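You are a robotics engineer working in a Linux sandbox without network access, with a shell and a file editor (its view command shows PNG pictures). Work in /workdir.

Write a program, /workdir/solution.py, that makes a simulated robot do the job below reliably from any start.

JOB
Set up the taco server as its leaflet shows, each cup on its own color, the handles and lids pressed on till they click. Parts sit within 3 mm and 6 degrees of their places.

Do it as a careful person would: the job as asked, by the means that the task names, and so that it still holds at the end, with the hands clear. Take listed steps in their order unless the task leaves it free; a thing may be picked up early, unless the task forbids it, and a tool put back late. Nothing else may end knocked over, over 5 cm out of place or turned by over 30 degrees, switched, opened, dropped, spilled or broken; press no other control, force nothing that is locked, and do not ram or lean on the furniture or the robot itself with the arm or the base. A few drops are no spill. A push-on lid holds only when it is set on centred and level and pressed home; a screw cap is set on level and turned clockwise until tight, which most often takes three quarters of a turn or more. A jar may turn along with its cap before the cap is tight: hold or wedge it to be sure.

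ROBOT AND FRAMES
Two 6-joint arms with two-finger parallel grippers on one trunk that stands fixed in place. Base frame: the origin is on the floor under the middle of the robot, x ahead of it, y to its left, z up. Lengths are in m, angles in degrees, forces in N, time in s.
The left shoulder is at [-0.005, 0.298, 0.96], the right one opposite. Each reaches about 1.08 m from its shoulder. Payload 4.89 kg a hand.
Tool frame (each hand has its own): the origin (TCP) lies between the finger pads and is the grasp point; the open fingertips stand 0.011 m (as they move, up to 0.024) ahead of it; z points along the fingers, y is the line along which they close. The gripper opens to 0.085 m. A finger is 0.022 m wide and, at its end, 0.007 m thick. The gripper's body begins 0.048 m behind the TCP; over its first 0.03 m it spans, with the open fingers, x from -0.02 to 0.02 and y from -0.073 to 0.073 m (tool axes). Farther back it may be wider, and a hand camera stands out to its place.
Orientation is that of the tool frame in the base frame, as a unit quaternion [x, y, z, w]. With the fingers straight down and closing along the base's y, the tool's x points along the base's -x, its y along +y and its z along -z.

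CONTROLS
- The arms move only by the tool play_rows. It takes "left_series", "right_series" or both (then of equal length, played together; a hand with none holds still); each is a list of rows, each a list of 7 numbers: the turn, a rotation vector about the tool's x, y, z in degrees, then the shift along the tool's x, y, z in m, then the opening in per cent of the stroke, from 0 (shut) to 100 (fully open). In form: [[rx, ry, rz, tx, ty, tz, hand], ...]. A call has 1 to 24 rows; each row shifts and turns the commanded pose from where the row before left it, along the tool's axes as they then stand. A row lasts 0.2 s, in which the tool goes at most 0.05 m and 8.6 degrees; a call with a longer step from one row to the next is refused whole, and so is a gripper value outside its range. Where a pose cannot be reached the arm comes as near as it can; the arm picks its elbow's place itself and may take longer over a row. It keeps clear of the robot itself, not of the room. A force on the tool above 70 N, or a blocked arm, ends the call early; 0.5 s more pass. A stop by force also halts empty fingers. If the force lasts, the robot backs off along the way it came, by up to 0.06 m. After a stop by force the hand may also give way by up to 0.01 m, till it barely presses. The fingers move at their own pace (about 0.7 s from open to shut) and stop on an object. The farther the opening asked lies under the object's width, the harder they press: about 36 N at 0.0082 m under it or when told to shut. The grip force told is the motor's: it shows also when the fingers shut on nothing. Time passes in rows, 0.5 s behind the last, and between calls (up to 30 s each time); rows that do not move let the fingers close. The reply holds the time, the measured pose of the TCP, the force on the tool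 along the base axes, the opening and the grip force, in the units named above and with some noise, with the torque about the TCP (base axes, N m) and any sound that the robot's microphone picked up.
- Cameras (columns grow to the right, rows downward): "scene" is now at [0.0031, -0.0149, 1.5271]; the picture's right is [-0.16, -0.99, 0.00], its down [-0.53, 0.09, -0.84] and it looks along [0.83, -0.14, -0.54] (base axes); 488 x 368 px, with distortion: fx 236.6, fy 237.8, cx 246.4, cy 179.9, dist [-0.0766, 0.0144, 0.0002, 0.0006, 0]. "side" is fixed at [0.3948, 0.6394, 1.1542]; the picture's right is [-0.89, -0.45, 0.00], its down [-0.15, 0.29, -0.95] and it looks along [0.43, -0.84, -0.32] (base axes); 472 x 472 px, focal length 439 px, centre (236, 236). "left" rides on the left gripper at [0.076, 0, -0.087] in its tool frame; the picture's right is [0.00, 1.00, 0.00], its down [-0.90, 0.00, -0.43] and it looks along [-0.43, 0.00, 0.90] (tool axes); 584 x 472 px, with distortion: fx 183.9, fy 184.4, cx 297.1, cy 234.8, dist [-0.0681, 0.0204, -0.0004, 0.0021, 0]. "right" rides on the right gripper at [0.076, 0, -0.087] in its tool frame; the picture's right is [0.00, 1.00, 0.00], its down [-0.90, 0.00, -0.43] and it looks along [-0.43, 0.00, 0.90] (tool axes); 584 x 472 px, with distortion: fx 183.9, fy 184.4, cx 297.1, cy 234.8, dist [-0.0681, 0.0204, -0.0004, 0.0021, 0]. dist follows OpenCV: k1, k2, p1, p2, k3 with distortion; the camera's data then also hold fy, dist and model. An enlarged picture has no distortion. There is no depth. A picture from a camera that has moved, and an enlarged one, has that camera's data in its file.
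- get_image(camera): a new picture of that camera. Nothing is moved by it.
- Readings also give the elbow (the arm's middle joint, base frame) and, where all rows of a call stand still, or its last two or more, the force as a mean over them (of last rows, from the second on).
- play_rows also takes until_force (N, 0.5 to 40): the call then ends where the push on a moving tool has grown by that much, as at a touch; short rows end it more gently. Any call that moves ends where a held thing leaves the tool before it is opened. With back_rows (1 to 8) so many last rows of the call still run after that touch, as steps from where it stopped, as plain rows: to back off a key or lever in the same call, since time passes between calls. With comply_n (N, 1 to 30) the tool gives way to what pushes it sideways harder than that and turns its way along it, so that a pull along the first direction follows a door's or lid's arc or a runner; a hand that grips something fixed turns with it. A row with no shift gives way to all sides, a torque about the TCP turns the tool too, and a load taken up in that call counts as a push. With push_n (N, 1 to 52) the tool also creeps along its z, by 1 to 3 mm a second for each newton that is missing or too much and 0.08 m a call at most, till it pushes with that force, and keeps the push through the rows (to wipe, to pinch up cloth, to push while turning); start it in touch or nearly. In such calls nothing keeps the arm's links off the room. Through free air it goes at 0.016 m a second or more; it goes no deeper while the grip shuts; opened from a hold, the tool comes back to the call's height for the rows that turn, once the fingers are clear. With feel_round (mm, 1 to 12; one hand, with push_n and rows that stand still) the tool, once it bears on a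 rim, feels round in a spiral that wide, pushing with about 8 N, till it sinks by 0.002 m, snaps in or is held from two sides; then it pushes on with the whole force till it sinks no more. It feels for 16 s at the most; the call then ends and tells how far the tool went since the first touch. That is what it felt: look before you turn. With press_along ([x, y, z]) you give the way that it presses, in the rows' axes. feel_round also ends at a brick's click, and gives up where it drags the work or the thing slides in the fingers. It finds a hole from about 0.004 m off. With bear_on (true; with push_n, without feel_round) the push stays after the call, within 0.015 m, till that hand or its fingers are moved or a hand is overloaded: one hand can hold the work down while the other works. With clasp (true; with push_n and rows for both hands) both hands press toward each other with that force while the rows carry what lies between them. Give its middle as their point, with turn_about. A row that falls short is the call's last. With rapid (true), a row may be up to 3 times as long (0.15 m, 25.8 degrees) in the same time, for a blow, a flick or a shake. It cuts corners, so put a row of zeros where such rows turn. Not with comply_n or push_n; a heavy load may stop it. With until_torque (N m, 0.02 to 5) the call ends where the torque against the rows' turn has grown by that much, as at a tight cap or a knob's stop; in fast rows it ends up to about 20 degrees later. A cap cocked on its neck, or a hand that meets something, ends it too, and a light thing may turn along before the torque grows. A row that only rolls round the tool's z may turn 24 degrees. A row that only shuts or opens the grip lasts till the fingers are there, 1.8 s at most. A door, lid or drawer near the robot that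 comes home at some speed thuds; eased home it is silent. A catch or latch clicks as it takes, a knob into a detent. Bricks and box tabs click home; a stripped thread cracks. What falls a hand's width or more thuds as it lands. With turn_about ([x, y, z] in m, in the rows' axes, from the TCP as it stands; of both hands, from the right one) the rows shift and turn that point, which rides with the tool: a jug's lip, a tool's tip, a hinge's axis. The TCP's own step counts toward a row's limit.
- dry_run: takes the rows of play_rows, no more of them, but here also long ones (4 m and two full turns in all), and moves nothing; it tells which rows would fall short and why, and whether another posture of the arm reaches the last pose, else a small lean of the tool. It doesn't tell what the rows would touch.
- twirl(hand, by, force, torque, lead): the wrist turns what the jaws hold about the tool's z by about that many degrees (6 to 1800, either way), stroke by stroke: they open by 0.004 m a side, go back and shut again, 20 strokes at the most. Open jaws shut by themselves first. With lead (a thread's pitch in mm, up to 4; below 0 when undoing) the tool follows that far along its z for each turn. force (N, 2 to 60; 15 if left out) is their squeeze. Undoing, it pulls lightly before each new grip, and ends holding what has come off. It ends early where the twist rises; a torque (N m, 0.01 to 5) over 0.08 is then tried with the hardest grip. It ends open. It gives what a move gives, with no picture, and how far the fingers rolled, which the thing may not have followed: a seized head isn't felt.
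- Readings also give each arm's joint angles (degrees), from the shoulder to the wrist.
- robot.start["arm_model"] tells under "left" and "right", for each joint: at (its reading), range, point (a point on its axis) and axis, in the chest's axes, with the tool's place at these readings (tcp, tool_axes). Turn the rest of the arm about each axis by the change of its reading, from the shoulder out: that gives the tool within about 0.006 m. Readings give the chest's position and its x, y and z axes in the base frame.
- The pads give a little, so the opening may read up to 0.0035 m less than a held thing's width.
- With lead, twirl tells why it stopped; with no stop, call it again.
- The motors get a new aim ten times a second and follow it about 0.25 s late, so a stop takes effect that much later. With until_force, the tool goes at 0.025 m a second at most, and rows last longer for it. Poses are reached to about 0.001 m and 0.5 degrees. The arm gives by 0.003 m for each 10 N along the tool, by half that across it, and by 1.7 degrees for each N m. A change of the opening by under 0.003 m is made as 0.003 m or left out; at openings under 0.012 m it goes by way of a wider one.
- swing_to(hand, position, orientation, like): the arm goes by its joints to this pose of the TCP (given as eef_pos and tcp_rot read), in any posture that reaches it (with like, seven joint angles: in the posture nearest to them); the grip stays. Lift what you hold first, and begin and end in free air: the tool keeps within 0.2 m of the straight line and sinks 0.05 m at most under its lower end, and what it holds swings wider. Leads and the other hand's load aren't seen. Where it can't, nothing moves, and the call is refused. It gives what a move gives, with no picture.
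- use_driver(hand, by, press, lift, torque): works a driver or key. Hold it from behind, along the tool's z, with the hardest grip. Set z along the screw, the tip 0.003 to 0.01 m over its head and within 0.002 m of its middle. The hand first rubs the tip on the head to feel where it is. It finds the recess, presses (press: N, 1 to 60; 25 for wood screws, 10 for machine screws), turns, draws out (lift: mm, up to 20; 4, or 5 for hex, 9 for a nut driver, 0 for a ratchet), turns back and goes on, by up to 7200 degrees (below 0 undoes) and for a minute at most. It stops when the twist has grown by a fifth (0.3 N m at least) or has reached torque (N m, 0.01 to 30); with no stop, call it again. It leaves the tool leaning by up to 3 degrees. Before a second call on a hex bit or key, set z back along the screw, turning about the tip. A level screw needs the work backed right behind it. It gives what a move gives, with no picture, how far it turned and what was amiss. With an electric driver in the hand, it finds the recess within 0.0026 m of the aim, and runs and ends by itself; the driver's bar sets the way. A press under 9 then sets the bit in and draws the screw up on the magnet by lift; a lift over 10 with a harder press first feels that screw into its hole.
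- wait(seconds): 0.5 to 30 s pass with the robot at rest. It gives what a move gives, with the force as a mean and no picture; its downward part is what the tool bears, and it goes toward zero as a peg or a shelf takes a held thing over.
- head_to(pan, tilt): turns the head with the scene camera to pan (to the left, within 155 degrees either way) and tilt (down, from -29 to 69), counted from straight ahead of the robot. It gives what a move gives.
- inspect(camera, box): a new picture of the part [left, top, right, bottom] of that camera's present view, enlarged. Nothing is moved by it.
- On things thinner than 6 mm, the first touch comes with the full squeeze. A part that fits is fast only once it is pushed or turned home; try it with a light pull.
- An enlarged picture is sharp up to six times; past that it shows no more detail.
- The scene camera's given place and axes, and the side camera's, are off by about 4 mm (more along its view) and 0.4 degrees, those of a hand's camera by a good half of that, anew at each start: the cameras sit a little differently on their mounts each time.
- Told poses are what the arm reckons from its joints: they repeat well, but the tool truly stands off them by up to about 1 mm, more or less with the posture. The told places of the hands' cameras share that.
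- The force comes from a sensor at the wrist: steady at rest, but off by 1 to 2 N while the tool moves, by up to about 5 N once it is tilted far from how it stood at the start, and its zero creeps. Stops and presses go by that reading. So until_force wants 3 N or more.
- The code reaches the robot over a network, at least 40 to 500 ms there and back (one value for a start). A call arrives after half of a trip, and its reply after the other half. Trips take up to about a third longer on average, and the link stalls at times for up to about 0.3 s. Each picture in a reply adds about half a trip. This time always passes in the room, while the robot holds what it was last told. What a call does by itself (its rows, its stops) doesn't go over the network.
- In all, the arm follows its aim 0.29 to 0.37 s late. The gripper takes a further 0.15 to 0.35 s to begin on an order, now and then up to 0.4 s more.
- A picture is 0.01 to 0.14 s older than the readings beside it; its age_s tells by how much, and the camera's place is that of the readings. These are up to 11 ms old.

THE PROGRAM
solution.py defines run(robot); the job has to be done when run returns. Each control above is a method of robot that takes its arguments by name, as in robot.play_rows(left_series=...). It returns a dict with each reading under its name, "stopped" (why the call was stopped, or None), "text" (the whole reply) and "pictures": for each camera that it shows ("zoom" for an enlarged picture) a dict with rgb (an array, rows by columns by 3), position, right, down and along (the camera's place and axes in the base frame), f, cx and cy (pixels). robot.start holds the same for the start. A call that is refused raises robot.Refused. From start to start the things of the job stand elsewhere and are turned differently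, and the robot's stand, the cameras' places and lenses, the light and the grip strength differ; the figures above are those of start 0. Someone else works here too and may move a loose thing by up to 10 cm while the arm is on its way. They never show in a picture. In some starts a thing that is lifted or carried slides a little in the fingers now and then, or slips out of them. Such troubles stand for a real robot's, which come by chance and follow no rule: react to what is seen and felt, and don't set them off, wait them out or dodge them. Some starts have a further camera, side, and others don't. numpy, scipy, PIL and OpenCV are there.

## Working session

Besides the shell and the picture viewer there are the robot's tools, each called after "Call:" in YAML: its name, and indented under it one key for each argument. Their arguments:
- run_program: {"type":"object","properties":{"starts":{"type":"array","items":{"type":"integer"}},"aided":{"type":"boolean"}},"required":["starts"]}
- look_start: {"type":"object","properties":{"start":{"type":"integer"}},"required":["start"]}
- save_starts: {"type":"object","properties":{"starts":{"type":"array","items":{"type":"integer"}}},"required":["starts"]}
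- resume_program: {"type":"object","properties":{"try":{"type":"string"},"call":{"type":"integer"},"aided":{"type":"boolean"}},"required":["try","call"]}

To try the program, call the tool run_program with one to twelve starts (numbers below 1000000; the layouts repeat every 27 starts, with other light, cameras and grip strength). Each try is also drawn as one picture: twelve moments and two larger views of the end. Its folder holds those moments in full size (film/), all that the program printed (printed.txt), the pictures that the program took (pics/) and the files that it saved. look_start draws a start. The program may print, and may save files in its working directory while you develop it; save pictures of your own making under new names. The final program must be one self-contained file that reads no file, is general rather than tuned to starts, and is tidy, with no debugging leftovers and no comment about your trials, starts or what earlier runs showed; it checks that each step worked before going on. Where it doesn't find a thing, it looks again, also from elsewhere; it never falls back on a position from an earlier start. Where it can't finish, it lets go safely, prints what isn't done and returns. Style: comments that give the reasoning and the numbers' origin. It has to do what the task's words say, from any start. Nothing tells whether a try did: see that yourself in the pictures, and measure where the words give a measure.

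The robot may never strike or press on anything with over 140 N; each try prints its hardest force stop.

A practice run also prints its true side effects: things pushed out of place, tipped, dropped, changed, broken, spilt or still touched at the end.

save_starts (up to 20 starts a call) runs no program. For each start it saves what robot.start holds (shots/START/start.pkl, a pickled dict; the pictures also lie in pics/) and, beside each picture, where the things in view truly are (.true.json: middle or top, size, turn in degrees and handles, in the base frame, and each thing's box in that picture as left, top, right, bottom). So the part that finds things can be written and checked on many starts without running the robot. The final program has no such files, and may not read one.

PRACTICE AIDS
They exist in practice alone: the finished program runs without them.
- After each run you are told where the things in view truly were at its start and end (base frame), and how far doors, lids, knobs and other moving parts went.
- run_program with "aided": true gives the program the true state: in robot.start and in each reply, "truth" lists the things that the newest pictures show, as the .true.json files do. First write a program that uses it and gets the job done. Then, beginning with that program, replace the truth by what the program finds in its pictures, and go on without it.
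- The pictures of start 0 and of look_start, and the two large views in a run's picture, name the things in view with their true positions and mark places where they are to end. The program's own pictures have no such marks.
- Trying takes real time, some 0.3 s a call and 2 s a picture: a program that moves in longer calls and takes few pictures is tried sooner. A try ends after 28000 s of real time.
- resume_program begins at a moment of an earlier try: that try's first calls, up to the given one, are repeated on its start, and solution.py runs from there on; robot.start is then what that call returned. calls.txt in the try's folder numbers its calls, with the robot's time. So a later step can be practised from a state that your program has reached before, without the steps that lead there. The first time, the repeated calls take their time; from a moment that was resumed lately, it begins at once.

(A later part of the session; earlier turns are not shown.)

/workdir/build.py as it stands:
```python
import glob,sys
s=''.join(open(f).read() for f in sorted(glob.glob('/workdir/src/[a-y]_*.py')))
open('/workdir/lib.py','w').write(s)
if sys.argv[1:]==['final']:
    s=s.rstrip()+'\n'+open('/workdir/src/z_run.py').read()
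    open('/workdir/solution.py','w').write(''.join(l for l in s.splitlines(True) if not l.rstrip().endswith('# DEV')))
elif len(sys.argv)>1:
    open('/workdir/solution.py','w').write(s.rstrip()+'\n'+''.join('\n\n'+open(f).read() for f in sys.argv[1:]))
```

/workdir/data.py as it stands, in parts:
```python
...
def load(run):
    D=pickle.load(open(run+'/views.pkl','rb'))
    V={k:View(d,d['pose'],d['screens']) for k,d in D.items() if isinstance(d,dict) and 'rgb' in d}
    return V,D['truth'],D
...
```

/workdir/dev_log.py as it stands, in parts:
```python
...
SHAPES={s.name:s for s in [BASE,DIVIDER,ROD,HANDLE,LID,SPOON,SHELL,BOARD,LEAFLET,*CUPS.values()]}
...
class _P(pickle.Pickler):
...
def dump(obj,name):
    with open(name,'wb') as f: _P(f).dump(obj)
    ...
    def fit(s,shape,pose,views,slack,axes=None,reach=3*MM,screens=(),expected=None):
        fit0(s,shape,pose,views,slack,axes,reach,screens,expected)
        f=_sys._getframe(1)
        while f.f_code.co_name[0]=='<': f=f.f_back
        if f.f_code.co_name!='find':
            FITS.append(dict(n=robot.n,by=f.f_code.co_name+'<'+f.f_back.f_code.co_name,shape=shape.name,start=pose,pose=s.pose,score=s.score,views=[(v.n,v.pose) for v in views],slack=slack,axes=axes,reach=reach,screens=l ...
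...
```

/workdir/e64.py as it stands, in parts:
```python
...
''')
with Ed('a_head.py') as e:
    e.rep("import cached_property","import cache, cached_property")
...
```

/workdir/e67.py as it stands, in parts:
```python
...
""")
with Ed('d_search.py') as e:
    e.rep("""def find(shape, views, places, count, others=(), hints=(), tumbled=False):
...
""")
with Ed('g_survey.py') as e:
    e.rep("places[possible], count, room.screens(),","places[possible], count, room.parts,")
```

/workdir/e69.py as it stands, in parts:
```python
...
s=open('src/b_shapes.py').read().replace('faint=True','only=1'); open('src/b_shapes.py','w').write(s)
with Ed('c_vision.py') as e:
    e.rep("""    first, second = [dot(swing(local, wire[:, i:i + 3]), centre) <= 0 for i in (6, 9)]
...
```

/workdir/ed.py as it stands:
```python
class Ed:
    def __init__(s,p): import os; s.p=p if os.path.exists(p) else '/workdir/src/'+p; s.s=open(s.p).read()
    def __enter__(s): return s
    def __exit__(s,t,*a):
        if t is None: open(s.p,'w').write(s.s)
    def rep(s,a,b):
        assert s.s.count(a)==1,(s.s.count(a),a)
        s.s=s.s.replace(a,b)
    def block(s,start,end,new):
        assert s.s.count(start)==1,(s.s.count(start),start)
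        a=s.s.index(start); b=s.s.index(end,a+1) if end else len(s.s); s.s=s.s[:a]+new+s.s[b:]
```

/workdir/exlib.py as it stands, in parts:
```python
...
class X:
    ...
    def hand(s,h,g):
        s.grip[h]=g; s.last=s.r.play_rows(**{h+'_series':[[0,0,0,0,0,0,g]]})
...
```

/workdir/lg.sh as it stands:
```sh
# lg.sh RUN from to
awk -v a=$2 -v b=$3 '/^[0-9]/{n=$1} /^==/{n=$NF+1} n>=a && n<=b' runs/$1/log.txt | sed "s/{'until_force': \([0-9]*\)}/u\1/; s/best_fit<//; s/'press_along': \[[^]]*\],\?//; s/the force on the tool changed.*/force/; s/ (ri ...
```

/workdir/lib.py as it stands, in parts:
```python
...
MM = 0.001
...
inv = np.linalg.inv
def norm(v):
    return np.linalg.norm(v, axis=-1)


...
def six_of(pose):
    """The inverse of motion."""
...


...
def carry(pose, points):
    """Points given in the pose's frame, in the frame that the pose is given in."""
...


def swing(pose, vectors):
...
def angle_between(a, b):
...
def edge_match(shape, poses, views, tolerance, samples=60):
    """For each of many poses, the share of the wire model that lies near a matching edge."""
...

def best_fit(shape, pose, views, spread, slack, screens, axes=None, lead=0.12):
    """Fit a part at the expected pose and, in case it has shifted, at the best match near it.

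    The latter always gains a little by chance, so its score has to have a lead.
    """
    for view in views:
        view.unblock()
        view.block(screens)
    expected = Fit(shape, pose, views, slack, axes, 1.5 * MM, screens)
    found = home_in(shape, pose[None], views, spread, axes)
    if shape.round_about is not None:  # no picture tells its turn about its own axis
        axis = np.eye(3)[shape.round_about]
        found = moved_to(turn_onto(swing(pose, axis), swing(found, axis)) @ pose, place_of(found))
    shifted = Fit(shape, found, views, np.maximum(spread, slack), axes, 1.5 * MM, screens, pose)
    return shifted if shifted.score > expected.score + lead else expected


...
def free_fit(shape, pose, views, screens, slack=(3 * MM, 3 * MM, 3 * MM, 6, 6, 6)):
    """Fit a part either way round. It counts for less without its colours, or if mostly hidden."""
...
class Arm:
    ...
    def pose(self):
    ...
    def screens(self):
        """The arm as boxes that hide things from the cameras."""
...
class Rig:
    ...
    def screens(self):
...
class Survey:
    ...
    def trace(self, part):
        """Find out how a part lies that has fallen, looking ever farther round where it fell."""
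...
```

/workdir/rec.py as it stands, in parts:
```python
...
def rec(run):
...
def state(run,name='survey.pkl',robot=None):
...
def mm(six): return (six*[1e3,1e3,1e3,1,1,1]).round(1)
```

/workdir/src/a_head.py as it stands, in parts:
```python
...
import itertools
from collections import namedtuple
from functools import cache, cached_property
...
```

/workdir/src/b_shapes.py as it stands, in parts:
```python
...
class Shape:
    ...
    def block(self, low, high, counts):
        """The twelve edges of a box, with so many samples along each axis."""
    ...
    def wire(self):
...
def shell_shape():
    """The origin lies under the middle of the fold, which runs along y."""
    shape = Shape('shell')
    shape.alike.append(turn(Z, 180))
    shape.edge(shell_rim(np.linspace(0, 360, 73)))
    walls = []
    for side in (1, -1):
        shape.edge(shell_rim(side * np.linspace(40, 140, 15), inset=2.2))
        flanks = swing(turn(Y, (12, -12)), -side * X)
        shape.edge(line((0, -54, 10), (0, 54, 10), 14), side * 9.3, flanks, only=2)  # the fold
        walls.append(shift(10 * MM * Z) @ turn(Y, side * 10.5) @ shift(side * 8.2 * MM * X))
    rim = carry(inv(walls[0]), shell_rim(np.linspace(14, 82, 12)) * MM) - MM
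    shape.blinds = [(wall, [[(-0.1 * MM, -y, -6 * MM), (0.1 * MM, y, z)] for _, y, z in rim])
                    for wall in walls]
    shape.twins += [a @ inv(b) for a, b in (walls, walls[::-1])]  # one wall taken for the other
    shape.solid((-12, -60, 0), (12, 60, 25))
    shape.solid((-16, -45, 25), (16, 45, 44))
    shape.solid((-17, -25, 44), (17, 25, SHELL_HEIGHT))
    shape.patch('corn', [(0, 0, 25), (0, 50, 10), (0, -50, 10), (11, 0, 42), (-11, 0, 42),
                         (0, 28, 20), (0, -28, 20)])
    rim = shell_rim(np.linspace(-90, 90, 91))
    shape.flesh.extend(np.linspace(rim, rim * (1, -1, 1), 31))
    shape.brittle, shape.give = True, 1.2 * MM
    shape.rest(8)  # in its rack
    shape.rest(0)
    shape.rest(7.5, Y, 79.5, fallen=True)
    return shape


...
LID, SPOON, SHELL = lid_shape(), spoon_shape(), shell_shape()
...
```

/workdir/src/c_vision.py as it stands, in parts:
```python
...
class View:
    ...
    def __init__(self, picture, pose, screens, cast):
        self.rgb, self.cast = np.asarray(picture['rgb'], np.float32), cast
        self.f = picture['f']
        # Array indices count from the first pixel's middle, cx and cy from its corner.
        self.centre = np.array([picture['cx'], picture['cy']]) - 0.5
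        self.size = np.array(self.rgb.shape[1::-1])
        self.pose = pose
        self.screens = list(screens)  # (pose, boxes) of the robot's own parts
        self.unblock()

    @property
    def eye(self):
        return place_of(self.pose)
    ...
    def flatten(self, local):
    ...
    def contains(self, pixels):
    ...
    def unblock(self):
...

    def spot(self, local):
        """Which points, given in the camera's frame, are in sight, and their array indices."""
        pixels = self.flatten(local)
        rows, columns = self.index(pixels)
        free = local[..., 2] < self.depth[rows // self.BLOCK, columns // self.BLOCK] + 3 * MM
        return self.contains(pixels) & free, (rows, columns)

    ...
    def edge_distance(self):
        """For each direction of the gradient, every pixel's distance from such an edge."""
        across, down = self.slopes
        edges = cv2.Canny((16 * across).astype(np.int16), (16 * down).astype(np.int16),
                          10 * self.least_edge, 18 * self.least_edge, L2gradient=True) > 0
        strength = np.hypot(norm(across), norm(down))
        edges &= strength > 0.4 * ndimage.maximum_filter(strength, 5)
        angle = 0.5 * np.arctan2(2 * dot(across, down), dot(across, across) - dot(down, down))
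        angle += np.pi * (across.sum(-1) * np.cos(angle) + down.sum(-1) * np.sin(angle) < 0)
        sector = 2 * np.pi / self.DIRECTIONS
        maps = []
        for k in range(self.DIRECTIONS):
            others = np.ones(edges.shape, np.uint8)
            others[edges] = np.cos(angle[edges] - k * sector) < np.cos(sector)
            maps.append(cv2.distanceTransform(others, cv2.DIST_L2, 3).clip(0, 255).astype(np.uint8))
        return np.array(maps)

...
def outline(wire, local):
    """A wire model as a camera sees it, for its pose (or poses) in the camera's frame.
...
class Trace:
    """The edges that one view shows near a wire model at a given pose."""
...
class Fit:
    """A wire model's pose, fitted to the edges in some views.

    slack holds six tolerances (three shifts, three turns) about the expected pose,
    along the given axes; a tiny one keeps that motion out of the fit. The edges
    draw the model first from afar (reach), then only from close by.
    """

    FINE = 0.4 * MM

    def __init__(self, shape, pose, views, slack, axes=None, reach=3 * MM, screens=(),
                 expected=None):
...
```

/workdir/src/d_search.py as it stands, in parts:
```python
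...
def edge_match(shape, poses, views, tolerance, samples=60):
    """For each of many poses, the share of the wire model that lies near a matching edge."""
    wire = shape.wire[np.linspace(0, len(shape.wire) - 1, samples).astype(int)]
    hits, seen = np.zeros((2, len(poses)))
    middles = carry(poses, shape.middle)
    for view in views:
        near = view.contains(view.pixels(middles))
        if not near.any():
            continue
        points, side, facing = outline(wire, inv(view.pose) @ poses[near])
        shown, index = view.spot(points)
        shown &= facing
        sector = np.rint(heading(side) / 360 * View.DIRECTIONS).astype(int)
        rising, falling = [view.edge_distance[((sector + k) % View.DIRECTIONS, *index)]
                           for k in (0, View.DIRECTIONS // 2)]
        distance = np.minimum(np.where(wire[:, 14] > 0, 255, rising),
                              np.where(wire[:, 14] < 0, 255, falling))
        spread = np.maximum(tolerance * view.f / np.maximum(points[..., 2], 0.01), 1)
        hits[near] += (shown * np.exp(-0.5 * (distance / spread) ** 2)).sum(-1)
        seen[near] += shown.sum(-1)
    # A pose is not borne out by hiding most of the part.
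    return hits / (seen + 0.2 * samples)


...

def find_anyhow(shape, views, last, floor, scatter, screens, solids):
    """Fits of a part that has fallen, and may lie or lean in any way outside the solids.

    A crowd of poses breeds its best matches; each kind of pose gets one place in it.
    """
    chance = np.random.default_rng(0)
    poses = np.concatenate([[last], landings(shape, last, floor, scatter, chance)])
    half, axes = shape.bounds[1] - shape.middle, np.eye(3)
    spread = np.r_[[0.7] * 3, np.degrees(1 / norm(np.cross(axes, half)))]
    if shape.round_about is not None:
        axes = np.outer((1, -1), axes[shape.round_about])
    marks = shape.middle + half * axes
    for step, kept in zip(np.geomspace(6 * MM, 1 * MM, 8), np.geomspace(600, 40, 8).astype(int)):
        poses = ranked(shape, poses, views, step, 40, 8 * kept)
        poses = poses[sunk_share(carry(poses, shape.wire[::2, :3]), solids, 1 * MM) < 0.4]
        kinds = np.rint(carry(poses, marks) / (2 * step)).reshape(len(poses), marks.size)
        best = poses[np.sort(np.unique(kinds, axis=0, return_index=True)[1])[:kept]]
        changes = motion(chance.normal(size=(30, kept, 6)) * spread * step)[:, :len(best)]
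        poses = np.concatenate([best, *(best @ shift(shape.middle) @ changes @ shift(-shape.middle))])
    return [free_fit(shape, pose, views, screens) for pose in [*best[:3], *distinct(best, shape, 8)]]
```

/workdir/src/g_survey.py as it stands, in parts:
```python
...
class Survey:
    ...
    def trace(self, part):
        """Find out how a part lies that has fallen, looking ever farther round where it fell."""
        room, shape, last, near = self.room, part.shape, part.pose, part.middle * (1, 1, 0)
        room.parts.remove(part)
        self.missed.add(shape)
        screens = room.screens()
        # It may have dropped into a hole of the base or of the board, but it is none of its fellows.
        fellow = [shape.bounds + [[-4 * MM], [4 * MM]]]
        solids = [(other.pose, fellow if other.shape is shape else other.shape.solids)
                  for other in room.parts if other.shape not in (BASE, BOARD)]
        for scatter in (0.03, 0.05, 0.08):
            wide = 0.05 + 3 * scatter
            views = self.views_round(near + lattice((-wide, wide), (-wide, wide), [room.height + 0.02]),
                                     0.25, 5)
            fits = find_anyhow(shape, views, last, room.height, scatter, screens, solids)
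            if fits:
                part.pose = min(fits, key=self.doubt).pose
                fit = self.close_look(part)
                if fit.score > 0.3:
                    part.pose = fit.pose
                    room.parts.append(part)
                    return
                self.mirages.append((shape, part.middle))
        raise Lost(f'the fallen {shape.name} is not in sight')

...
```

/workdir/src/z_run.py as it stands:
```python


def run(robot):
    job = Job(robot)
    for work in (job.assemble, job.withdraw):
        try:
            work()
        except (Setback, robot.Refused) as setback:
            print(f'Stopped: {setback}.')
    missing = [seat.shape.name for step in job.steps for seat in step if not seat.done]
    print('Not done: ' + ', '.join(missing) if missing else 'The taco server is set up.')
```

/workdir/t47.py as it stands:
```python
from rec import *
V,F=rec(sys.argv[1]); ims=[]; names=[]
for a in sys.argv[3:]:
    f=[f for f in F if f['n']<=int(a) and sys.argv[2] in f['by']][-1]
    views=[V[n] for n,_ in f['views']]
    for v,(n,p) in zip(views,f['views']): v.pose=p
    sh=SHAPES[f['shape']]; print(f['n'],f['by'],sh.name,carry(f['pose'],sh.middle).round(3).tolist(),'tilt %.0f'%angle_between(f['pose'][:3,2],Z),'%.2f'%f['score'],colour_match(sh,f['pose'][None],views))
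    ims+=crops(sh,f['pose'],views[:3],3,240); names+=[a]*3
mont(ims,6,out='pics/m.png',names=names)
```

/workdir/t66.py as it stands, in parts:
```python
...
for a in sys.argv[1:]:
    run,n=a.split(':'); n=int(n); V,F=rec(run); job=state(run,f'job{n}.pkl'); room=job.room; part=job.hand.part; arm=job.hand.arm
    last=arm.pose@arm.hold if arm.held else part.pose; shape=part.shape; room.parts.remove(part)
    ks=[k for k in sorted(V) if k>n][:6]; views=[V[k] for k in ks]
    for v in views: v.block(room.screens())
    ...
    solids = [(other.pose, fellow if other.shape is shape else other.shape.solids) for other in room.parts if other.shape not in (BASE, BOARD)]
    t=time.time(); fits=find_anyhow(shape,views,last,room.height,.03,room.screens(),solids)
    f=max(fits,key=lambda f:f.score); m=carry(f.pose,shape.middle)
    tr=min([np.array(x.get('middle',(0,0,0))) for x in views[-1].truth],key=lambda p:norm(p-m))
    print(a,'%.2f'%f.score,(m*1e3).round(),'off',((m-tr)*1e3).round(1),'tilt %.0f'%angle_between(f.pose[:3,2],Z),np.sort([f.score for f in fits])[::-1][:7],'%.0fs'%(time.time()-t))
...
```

View /workdir/pics/m.png

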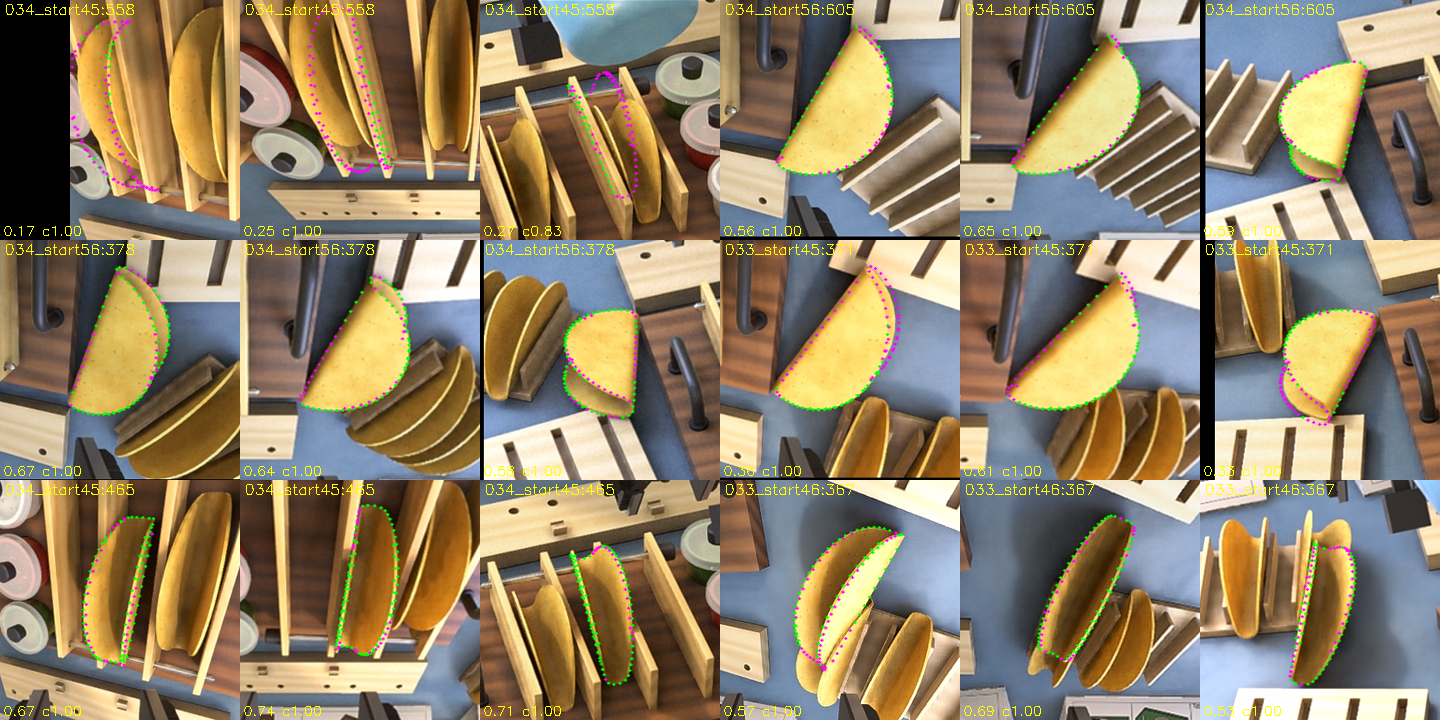

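```bash
cd /workdir && cat > t67.py <<'E'
from rec import *
V,F=rec('034_start56'); print(V[400].truth[:1] if 400 in V else V[sorted(V)[50]].truth[:1])
for run,ns in (('034_start56',(400,440)),('033_start92',(560,))):
  V,F=rec(run)
  for f in [f for f in F if 'close_look' in f['by'] and f['shape']=='shell' and f['score']>.45]:
    views=[V[n] for n,_ in f['views']]; fit=free_fit(SHELL,f['pose'],views,f['screens']); out=[]
    for v in views:
        tr=Trace(SHELL,fit.pose,v,3*MM,f['screens']); w=SHELL.wire[tr.shown]; m=w[:,12]!=0
        if m.sum()>3:
            k=tr.sure[m].argmax(1); o=tr.offsets[m][np.arange(m.sum()),k]/tr.scale*np.sign(w[m,12]); out.append('%.1f(%.1f)'%(np.median(o)*1e3,np.median(tr.sure[m].max(1))))
    print(run,f['n'],'tilt %.0f'%angle_between(fit.pose[:3,2],Z),'%.2f -> %.2f'%(f['score'],fit.score),out)
E
python3 t67.py
```

```text
[{'name': 'taco server base', 'centre': [0.755, -0.328, 0.75], 'size': [0.324, 0.2, 0.02], 'yaw': -89.0, 'tilt': 0, 'foot_top_z': [0.74, 0.76]}]
034_start56 399 tilt 84 0.61 -> 0.65 ['0.6(1.0)', '0.8(1.0)', '0.7(1.0)']
034_start56 439 tilt 81 0.73 -> 0.74 ['0.7(1.0)', '0.8(1.0)']
034_start56 439 tilt 81 0.69 -> 0.74 ['0.7(1.0)', '0.8(1.0)']
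034_start56 531 tilt 14 0.71 -> 0.72 ['0.0(1.0)', '-3.4(1.0)']
034_start56 739 tilt 98 0.65 -> 0.67 ['1.0(1.0)', '0.7(1.0)', '0.9(1.0)']
034_start56 843 tilt 85 0.64 -> 0.66 ['0.6(1.0)', '0.5(1.0)', '0.7(0.9)']
033_start92 406 tilt 0 0.72 -> 0.73 ['-0.1(1.0)']
033_start92 406 tilt 0 0.72 -> 0.73 ['-0.1(1.0)']
033_start92 462 tilt 0 0.72 -> 0.69 ['2.2(1.0)']
033_start92 462 tilt 0 0.71 -> 0.69 ['2.2(1.0)']
```

```bash
cd /workdir && sed -i 's/side \* 9.3, flanks, only=2/side * 10.1, flanks, only=2/' src/b_shapes.py && python3 build.py && python3 - <<'E'
s=open('t66.py').read()
s=s.replace("run,n=a.split(':'); n=int(n);","run,n,*r=a.split(':'); n=int(n); r=int(r[0]) if r else 0;").replace("if k>n][:6]","if k>n][6*r:6*r+6]").replace(",.03,room",",(.03,.05,.08)[r],room").replace("'middle'","'centre'").replace("for x in views[-1].truth]","for v in views for x in v.truth]")
open('t66.py','w').write(s)
E
python3 t66.py 034_start45:558:1 034_start56:605 034_start56:378 033_start45:371 2>&1 | tail; cat > t68.py <<'E'
from rec import *
for run in sys.argv[2:]:
    V,F=rec(run); F=[f for f in F if f['shape']==sys.argv[1] and f['by'].startswith('best_fit') and f['expected'] is None]; out=[]
    for f in F:
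        views=[V[n] for n,_ in f['views']]
        for v,(n,p) in zip(views,f['views']): v.pose=p
        g=Fit(SHAPES[f['shape']],f['start'],views,f['slack'],f['axes'],f['reach'],f['screens']); d=mm(six_of(inv(f['pose'])@g.pose))
        out.append('%s %.2f>%.2f %.1f'%(f['by'][9],f['score'],g.score,np.abs(d).max()))
    print(run,' | '.join(out).replace('0.','.'))
E
python3 t68.py shell 033_start86 033_start67
```

```text
034_start45:558:1 0.28 [ 723. -315.  793.] off [-29.   -0.6   5.9] tilt 44 [0.28 0.25 0.25 0.24 0.23 0.21] 9s
034_start56:605 0.66 [ 827. -128.  761.] off [ 0.1 -1.9  0.2] tilt 98 [0.66 0.66 0.66 0.66] 8s
034_start56:378 0.67 [ 813. -127.  760.] off [ 0.4 -1.2 -0.2] tilt 83 [0.67 0.67 0.67 0.67] 7s
033_start45:371 0.52 [ 816. -104.  757.] off [ 0.3 -0.1 -1.9] tilt 79 [0.52 0.5  0.5  0.47] 7s
033_start86 l .62>.58 .1 | s .44>.42 .0 | s .72>.65 .0 | i .68>.68 .0 | l .74>.74 .0 | s .69>.67 .2 | i .72>.68 .2 | l .77>.78 .0 | s .71>.70 .1 | i .73>.74 .1 | i .69>.69 .0 | i .75>.71 .2 | i .83>.83 .1
033_start67 l .78>.78 .0 | s .63>.67 .1 | i .65>.64 .0 | l .75>.76 .1 | i .73>.72 .0 | l .74>.74 .0 | s .67>.66 .2 | i .68>.68 .0 | l .70>.71 .1 | s .64>.68 .2 | i .70>.70 .0 | i .73>.72 .0 | i .77>.78 .0 | i .78>.77 .0
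```

```bash
cd /workdir && cat > t69.py <<'E'
import glob,re,numpy as np
for f in sorted(glob.glob('runs/0[23]*/log.txt')):
    L=open(f).read().splitlines(); pos=None; out=[]
    for i,l in enumerate(L):
        m=re.match(r'\d+ r .*?\[([-\d., ]+)\] F',l)
        if m: pos=np.array(eval(m[1]))
        if l.startswith('!!') and re.search('left the tool|DROP',l):
            nx=[x for x in L[i+1:] if x[:2] in('>>','!!')][:1]
            if nx and nx[0][:2]=='>>':
                p=np.array(re.search(r'\[(.*?)\]',nx[0])[1].split(),float); d=np.linalg.norm((p-pos)[:2])*1e3
                if 'DROP' not in l or 'tilt 0' not in nx[0]: out.append(('REAL' if 'DROP' not in l else '')+nx[0][3:6]+'%.0f'%d)
    if out: print(f[5:-8],*out,end=' | ')
E
python3 t69.py; echo; bash lg.sh 034_start45 555 561 120
```

```text
026_start14 div26 | 026_start15 div18 | 026_start16 div18 | 026_start59 REALdiv82 han41 whi90 | 026_start65 red4 | 029_start27 lid40 spo3 | 029_start28 lid85 spo44 | 029_start29 lid5 | 029_start36 lid43 spo76 spo62 | 032_start30 div9 div21 | 032_start33 tie91 | 032_start35 div30 div36 REALdiv59 div18 tie39 | 032_start40 div37 tie45 | 032_start41 div43 div22 div13 | 033_start45 she98 she44 | 033_start46 she55 | 033_start67 REALwhi110 | 034_start45 she8 she40 | 034_start54 spo54 she42 | 034_start56 she93 she40 | 034_start71 REALdiv53 | 
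555 r 1 39.4 [.907, -.0757, .8207] F [-1.0, -1.0, .4] w .0344 3.1 
556 r 5 39.4 [.9068, -.0757, .8453] F [-.6, -.8, -.1] w .0344 2.4 
557 r 8 49.7 [.7964, -.2155, .9054] F [-.8, -1.0, -.2] w .042 .1 
558 r 3 49.2 [.7966, -.2148, .9052] F [-.6, -.8, .4] w .042 .1 
!! Trying again: DROP shell.
559 r 4 49.2 [.7966, -.2148, .9052] F [-.7, -.8, .5] w .042 .1 
560 r 1 54.3 [.7966, -.2148, .9052] F [-.4, -.9, .3] w .046 .0 
561 r 7 54.3 [.7899, -.2146, .9551] F [-.6, -1.4, -.1] w .046 .0 
```

```bash
cd /workdir && cat > t70.py <<'E'
import rec as R, sys, numpy as np
r0=R.ranked; T=np.array(eval(sys.argv.pop(1)))
def ranked(shape,poses,views,step,samples,kept):
    n0=(R.norm(R.carry(poses,shape.middle)-T)<.015).sum()
    p=r0(shape,poses,views,step,samples,kept); d=R.norm(R.carry(p,shape.middle)-T)<.015; m=R.edge_match(shape,p,views,step,samples)
    print('%.1f'%(step*1e3),n0,len(p),'near',d.sum(),'rank',np.argmax(d),'m %.2f best %.2f last %.2f'%(m[np.argmax(d)],m[0],m[-1])); return p
R.ranked=ranked
exec(open('t66.py').read())
E
python3 t70.py "(.841,-.131,.763)" 034_start45:558:0 034_start45:558:1
```

```text
6.0 30 4800 near 2 rank 1516 m 0.64 best 0.86 last 0.67
4.6 28 3256 near 2 rank 1484 m 0.61 best 0.78 last 0.65
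3.6 0 2208 near 0 rank 0 m 0.72 best 0.72 last 0.66
2.8 0 1496 near 0 rank 0 m 0.67 best 0.67 last 0.55
2.2 0 1016 near 0 rank 0 m 0.60 best 0.60 last 0.61
1.7 0 688 near 0 rank 0 m 0.58 best 0.58 last 0.52
1.3 0 464 near 0 rank 0 m 0.54 best 0.54 last 0.51
1.0 0 320 near 0 rank 0 m 0.49 best 0.49 last 0.45
034_start45:558:0 0.19 [ 768. -298.  807.] off [15.9 16.2 19.8] tilt 25 [0.19 0.18 0.11 0.11 0.1  0.1  0.1 ] 11s
6.0 207 4800 near 15 rank 535 m 0.73 best 0.85 last 0.65
4.6 60 3256 near 3 rank 974 m 0.70 best 0.74 last 0.69
3.6 13 2208 near 0 rank 0 m 0.74 best 0.74 last 0.63
2.8 0 1496 near 0 rank 0 m 0.72 best 0.72 last 0.58
2.2 0 1016 near 0 rank 0 m 0.69 best 0.69 last 0.58
1.7 0 688 near 0 rank 0 m 0.63 best 0.63 last 0.50
1.3 0 464 near 0 rank 0 m 0.60 best 0.60 last 0.48
1.0 0 320 near 0 rank 0 m 0.55 best 0.55 last 0.52
034_start45:558:1 0.28 [ 723. -315.  793.] off [-29.   -0.6   5.9] tilt 44 [0.28 0.25 0.25 0.24 0.23 0.21] 10s
```

```bash
cd /workdir && cat > bench.py <<'E'
# all recorded falls: first-round search. usage: bench.py TAG [half]
from rec import *
import re,os
cases=[]
for f in sorted(glob.glob('runs/0[23]*/log.txt')):
    run=f[5:-8]
    if not glob.glob(f'runs/{run}/views*') or run[:3] in ('030','031'): continue
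    n=0
    for l in open(f):
        m=re.match(r'(\d+) [rl] ',l)
        if m: n=int(m[1])
        if l.startswith('!!') and re.search('left the tool|DROP|come along',l) and os.path.exists(f'runs/{run}/job{n}.pkl'): cases.append((run,n))
res={}; cur=None
for run,n in cases[int(sys.argv[2])::2]:
    if run=='034_start71' and n>400: continue
    if run!=cur: V,F=rec(run); cur=run
    job=state(run,f'job{n}.pkl'); room=job.room; part=job.hand.part; arm=job.hand.arm; shape=part.shape
    part.pose=arm.pose@arm.hold if arm.held else part.pose; part.origin=job.hand.origin
    views=[V[k] for k in [k for k in sorted(V) if k>n][:6]]
    if len(views)<6: continue
    class Done(Exception): pass
    def vr(points,distance,sides):
        if sides==3: raise Done
        if vr.used: raise Done
        vr.used=True
        for v in views: v.block(room.screens())
        return views
    vr.used=False; job.survey.views_round=vr; t=time.time()
    try: job.survey.trace(part)
    except Done: pass
    t=time.time()-t; f=free_fit(shape,part.pose,views,room.screens())
    res[run,n]=(shape.name,f.score,part.middle,t)
pickle.dump(res,open(f'/workdir/bench_{sys.argv[1]}{sys.argv[2]}.pkl','wb'))
E
cat > bench.sh <<'E'
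export OMP_NUM_THREADS=1 OPENBLAS_NUM_THREADS=1
python3 bench.py $1 0 & python3 bench.py $1 1; wait
python3 - $@ <<'F'
import pickle,sys,numpy as np
R=[{**pickle.load(open(f'bench_{t}0.pkl','rb')),**pickle.load(open(f'bench_{t}1.pkl','rb'))} for t in sys.argv[1:]]
print(len(R[0]),'mean',[round(np.mean([v[1] for v in r.values()]),3) for r in R],'t',[round(np.mean([v[3] for v in r.values()]),1) for r in R])
for k in sorted(R[0]):
    s=[r[k][1] for r in R if k in r]
    if min(s)<.45 or max(s)-min(s)>.08: print(*k,R[0][k][0],np.round(s,2),end=' | ')
F
E
bash bench.sh a 2>&1 | tail
```

```text
41 mean [np.float64(0.676)] t [np.float64(13.7)]
032_start33 164 tie rod [0.44] | 032_start40 272 tie rod [0.37] | 034_start45 558 shell [0.19] | 
```

```bash
cd /workdir && cat > e70.py <<'E'
from ed import Ed
with Ed('c_vision.py') as e:
    e.rep("""        self.unblock()

    @property
    def eye""","""        self.explained = np.zeros(self.size[::-1], np.uint8)  # marks the edges of known parts
        self.unblock()

    @property
    def eye""")
    e.rep("""    def spot(self, local):""","""    def explain(self, shape, pose):
        \"\"\"Leave a known part's edges out of the search for other parts.\"\"\"
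        local = inv(self.pose) @ pose
        points, _, facing = outline(shape.wire, local)
        along = 5 * MM * swing(local, shape.wire[:, 3:6])  # about as far as the next sample
        ends = np.stack([points - along, points + along], 1)[facing & self.contains(self.flatten(points))]
        cv2.polylines(self.explained, np.rint(self.flatten(ends)).astype(np.int32), False, 1, 3)

    def spot(self, local):""")
    e.rep("""        edges &= strength > 0.4 * ndimage.maximum_filter(strength, 5)
""","""        edges &= (strength > 0.4 * ndimage.maximum_filter(strength, 5)) & (self.explained == 0)
""")
with Ed('g_survey.py') as e:
    e.rep("""                                     0.25, 5)
""","""                                     0.25, 5)
            for view, other in itertools.product(views, room.parts):
                view.explain(other.shape, other.pose)
""")
E
python3 e70.py && python3 build.py && bash bench.sh b a 2>&1 | tail
```

```text
41 mean [np.float64(0.675), np.float64(0.676)] t [np.float64(13.5), np.float64(13.7)]
032_start33 164 tie rod [0.45 0.44] | 032_start40 272 tie rod [0.37 0.37] | 032_start41 55 divider [0.61 0.69] | 034_start45 558 shell [0.68 0.19] | 034_start54 448 spoon [0.32 0.83] | 
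```

```bash
cd /workdir && cat > e71.py <<'E'
from ed import Ed
with Ed('d_search.py') as e:
    e.rep("""def find_anyhow(shape""","""def place_in_kind(kinds):
    \"\"\"For each row, how many equal rows come before it.\"\"\"
    counts = defaultdict(itertools.count)
    return np.array([next(counts[kind.tobytes()]) for kind in np.rint(kinds).astype(int)], int)


def find_anyhow(shape""")
    e.rep("""    A crowd of poses breeds its best matches; each kind of pose gets one place in it.
""","""    A crowd of poses breeds its best matches. Each kind of pose gets one place in it,
    and each spot on the table a fifth of them at most, so that no false match takes over.
""")
    e.rep("""        kinds = np.rint(carry(poses, marks) / (2 * step)).reshape(len(poses), marks.size)
        best = poses[np.sort(np.unique(kinds, axis=0, return_index=True)[1])[:kept]]
""","""        poses = poses[place_in_kind(carry(poses, marks) / (2 * step)) == 0]
        best = poses[place_in_kind(carry(poses, shape.middle)[:, :2] / 0.04) < kept / 5][:kept]
""")
with Ed('a_head.py') as e: e.rep("import namedtuple","import defaultdict, namedtuple")
E
python3 e71.py && python3 build.py && bash bench.sh c b a 2>&1 | tail; echo; grep -A1 'DROP spoon' <(grep '^>>\|^!!' runs/034_start54/log.txt)
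```

```text
41 mean [np.float64(0.678), np.float64(0.675), np.float64(0.676)] t [np.float64(12.9), np.float64(13.5), np.float64(13.7)]
032_start33 164 tie rod [0.45 0.45 0.44] | 032_start40 272 tie rod [0.36 0.37 0.37] | 032_start41 55 divider [0.69 0.61 0.69] | 034_start45 558 shell [0.68 0.68 0.19] | 034_start54 448 spoon [0.37 0.32 0.83] | 
!! Trying again: DROP spoon.
>> spoon tilt 110 at [ 0.657 -0.378  0.758] seat(r w8 t63>50 c105) 0s
--
!! Trying again: DROP spoon.
>> spoon tilt 0 at [ 0.948 -0.42   0.789] seat(r w4 t0>0 c6) 0s
```

```bash
cd /workdir && python3 - <<'E'
import pickle
for t in 'ac':
    r={**pickle.load(open(f'bench_{t}0.pkl','rb')),**pickle.load(open(f'bench_{t}1.pkl','rb'))}; print(r['034_start54',448])
E
python3 t47.py 034_start54 'find_anyhow' 470; bash lg.sh 034_start54 200 232 140 | grep -v 'fit base\|is_home .[678]\|misfit div' | cut -c1-130 | head -24
```

```text
('spoon', np.float64(0.8257316592260457), array([ 0.77413722, -0.38555855,  0.79043794]), 11.708201169967651)
('spoon', np.float64(0.3731004839502537), array([ 0.85624159, -0.37215747,  0.77050082]), 11.81950569152832)
462 free_fit<find_anyhow spoon [0.773, -0.386, 0.79] tilt 4 0.60 [1.]
201 r 2 .0 [.7726, -.4194, .8215] F [-.7, -.2, -.7] w .0096 33.8 
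202 r 7 .0 u6 [.7726, -.4193, .8177] F [-.7, -.1, .9] w .0096 33.7 stopped in row 4: force
203 r 5 .0 {'push_n': 14, 'feel_round': 3} [.7751, -.4163, .8022] F [-.6, -.2, -.8] w .0096 33.6 stopped in row 5: it sank and bea
 to go -1.9
204 r 1 25.6 [.7762, -.4166, .8023] F [-.9, .3, -.5] w .0224 .5 
205 r 7 25.6 [.7773, -.437, .8478] F [-1.1, .1, -1.3] w .0224 .0 
 fit handle is_home .03 [42, 43] [-0. 0. -0. -0. -0. -0.]
 fit handle is_home .16 [43, 43] [ 5.1 .5 -.7 -.1 .8 -.2]
!! Trying again: the handle is not in its place.
208 r 7 25.6 [.8093, -.4839, .9112] F [-1.0, -.2, -1.1] w .0224 .1 
210 r 9 25.6 [.9054, -.4514, .8927] F [-.8, .5, -1.2] w .0224 .1 
212 r 8 25.6 [.906, -.3756, .8943] F [-.3, -.3, -1.1] w .0224 .1 
214 r 7 25.6 [.8084, -.3426, .9127] F [1.0, .2, .2] w .0224 .0 
216 r 8 25.6 [.7535, -.4136, .9289] F [-.6, -.3, -.4] w .0224 .0 
 fit handle free_fit<find_anyhow .46 [63, 64, 65, 67, 63, 60] [ .2 -.1 .4 -.8 2.9 .2]
 fit handle free_fit<find_anyhow .47 [63, 64, 65, 67, 63, 60] [ .1 -.5 .5 -.7 0. .5]
 fit handle free_fit<find_anyhow .47 [63, 64, 65, 67, 63, 59] [-.8 -.2 .7 -.9 2.7 -.2]
 fit handle free_fit<find_anyhow .46 [63, 64, 65, 67, 63, 60] [ .2 -.1 .4 -.8 2.9 .2]
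219 r 13 25.6 [.8609, -.4601, .8707] F [.1, .7, -1.3] w .0224 .1 
221 r 10 25.6 [.8609, -.3627, .8715] F [1.0, .4, -.7] w .0224 .0 
223 r 10 25.6 [.7678, -.4111, .91] F [-.7, -.2, -.1] w .0224 .0 
 fit handle free_fit<close_look .68 [64, 68, 63, 58] [-0. .1 -.1 .1 .1 -.2]
 fit handle free_fit<close_look .68 [64, 68, 63, 60] [-0. -0. 0. -0. -0. -0.]
226 r 8 25.6 [.8272, -.2668, .9413] F [-1.4, -.1, -1.0] w .0224 .0 
```

View /workdir/pics/m.png

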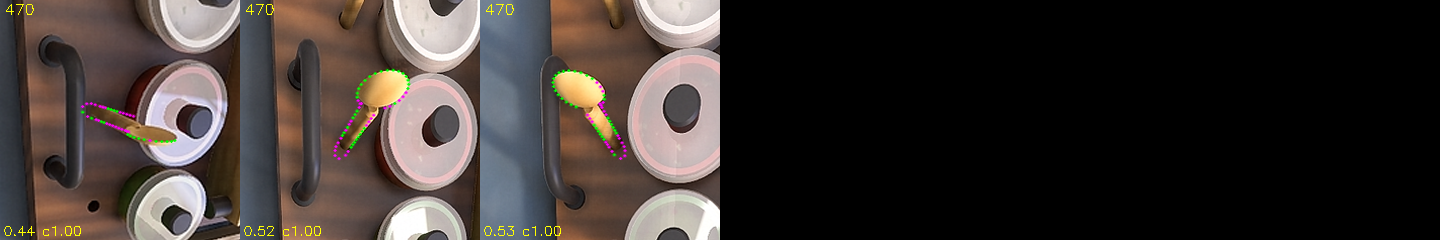

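```bash
cd /workdir && sed -e "s/^exec(open('t66.py').read())/src=open('bench.py').read().replace('cases[int(sys.argv[2])::2]','[(sys.argv[3],int(sys.argv[4]))]'); exec(src); print(res)/" t70.py > t71.py && python3 t71.py "(.774,-.3855,.79)" x 0 034_start54 448
```

```text
6.0 22128 4800 near 3522 rank 0 m 0.89 best 0.89 last 0.67
4.6 7468 3256 near 2465 rank 0 m 0.86 best 0.86 last 0.59
3.6 5774 2208 near 576 rank 1 m 0.82 best 0.83 last 0.66
2.8 2256 1496 near 121 rank 21 m 0.80 best 0.83 last 0.70
2.2 1085 1016 near 15 rank 298 m 0.75 best 0.81 last 0.70
1.7 465 688 near 1 rank 555 m 0.71 best 0.80 last 0.70
1.3 31 464 near 0 rank 0 m 0.83 best 0.83 last 0.70
1.0 0 320 near 0 rank 0 m 0.81 best 0.81 last 0.70
{('034_start54', 448): ('spoon', np.float64(0.3731004839502537), array([ 0.86, -0.37,  0.77]), 12.713507175445557)}
```

```bash
cd /workdir && cat > e72.py <<'E'
from ed import Ed
with Ed('d_search.py') as e:
    e.rep("""        seen[near] += shown.sum(-1)
    # A pose is not borne out by hiding most of the part.
    return hits / (seen + 0.2 * samples)
""","""        seen[near] += np.maximum(shown.sum(-1), 0.2 * samples)  # hiding the part bears out nothing
    return hits / (seen + 0.2 * samples)
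""")
    e.rep("poses = ranked(shape, poses, views, step, 40, 8 * kept)","poses = ranked(shape, poses, views, step, 40, 5000)")
E
python3 e72.py && python3 build.py && python3 t71.py "(.774,-.3855,.79)" x 0 034_start54 448 && bash bench.sh d a 2>&1 | tail
```

```text
6.0 22128 5000 near 3669 rank 0 m 0.89 best 0.89 last 0.62
4.6 7728 5000 near 3529 rank 0 m 0.86 best 0.86 last 0.64
3.6 6294 5000 near 1862 rank 1 m 0.82 best 0.86 last 0.58
2.8 2409 5000 near 773 rank 51 m 0.78 best 0.85 last 0.64
2.2 1159 5000 near 807 rank 238 m 0.75 best 0.83 last 0.50
1.7 713 3856 near 713 rank 616 m 0.71 best 0.81 last 0.24
1.3 434 2615 near 434 rank 816 m 0.67 best 0.79 last 0.22
1.0 310 1771 near 310 rank 688 m 0.65 best 0.79 last 0.22
{('034_start54', 448): ('spoon', np.float64(0.8256544876526204), array([ 0.77, -0.39,  0.79]), 15.205966711044312)}
41 mean [np.float64(0.679), np.float64(0.676)] t [np.float64(16.1), np.float64(13.7)]
032_start33 164 tie rod [0.45 0.44] | 032_start40 272 tie rod [0.37 0.37] | 032_start41 55 divider [0.61 0.69] | 033_start67 205 white cup [0.37 0.72] | 034_start45 558 shell [0.68 0.19] | 
```

```bash
cd /workdir && ls && wc -l src/* && cat build.py && ls runs | tail -12
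```

```text
E4.pkl
bench.py
bench.sh
bench_a0.pkl
bench_a1.pkl
bench_b0.pkl
bench_b1.pkl
bench_c0.pkl
bench_c1.pkl
bench_d0.pkl
bench_d1.pkl
bench_x0.pkl
build.py
cam.py
data.py
dev_close.py
dev_collect.py
dev_drop.py
dev_dry.py
dev_inject.py
dev_job.py
dev_log.py
dev_res.py
dev_shell.py
dev_survey.py
dry.py
dry.sh
dry_fail.pkl
e1.py
e50.py
e51.py
e52.py
e53.py
e54.py
e55.py
e56.py
e60.py
e61.py
e62.py
e63.py
e64.py
e65.py
e66.py
e67.py
e68.py
e69.py
e70.py
e71.py
e72.py
ed.py
exlib.py
lay.py
lg.sh
lib.py
lib_old.py
log.txt
mock.py
mont.py
o.txt
o1.txt
o2.txt
pics
rec.py
res.sh
runs
shots
show.py
slides.py
solution.py
src
start0
t1.py
t10.py
t11.py
t12.py
t13.py
t13.sh
t14.py
t15.py
t16.py
t17.py
t18.py
t19.py
t2.py
t20.py
t21.py
t22.py
t23.py
t24.py
t25.py
t25.sh
t26.py
t27.py
t28.py
t29.py
t3.py
t30.py
t31.py
t32.py
t33.py
t34.py
t35.py
t36.py
t37.py
t38.py
t39.py
t4.py
t40.py
t41.py
t42.py
t43.py
t44.py
t45.py
t46.py
t47.py
t48.py
t49.py
t5.py
t50.py
t51.py
t52.py
t53.py
t54.py
t55.py
t56.py
t57.py
t58.py
t59.py
t6.py
t60.py
t61.py
t62.py
t63.py
t64.py
t65.py
t66.py
t67.py
t68.py
t69.py
t7.py
t70.py
t71.py
t8.py
t9.py
tr.py
viz.py
zoom.py
   138 src/a_head.py
   400 src/b_shapes.py
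   278 src/c_vision.py
   225 src/d_search.py
   284 src/e_arm.py
   269 src/f_room.py
   224 src/g_survey.py
   344 src/h_grips.py
    58 src/i_seats.py
   188 src/j_hand.py
   204 src/k_job.py
    11 src/z_run.py
  2623 total
import glob,sys
s=''.join(open(f).read() for f in sorted(glob.glob('/workdir/src/[a-y]_*.py')))
open('/workdir/lib.py','w').write(s)
if sys.argv[1:]==['final']:
    s=s.rstrip()+'\n'+open('/workdir/src/z_run.py').read()
    open('/workdir/solution.py','w').write(''.join(l for l in s.splitlines(True) if not l.rstrip().endswith('# DEV')))
elif len(sys.argv)>1:
    open('/workdir/solution.py','w').write(s.rstrip()+'\n'+''.join('\n\n'+open(f).read() for f in sys.argv[1:]))
032_start40
032_start41
033_start45
033_start46
033_start67
033_start86
033_start92
034_start45
034_start54
034_start55
034_start56
034_start71
```

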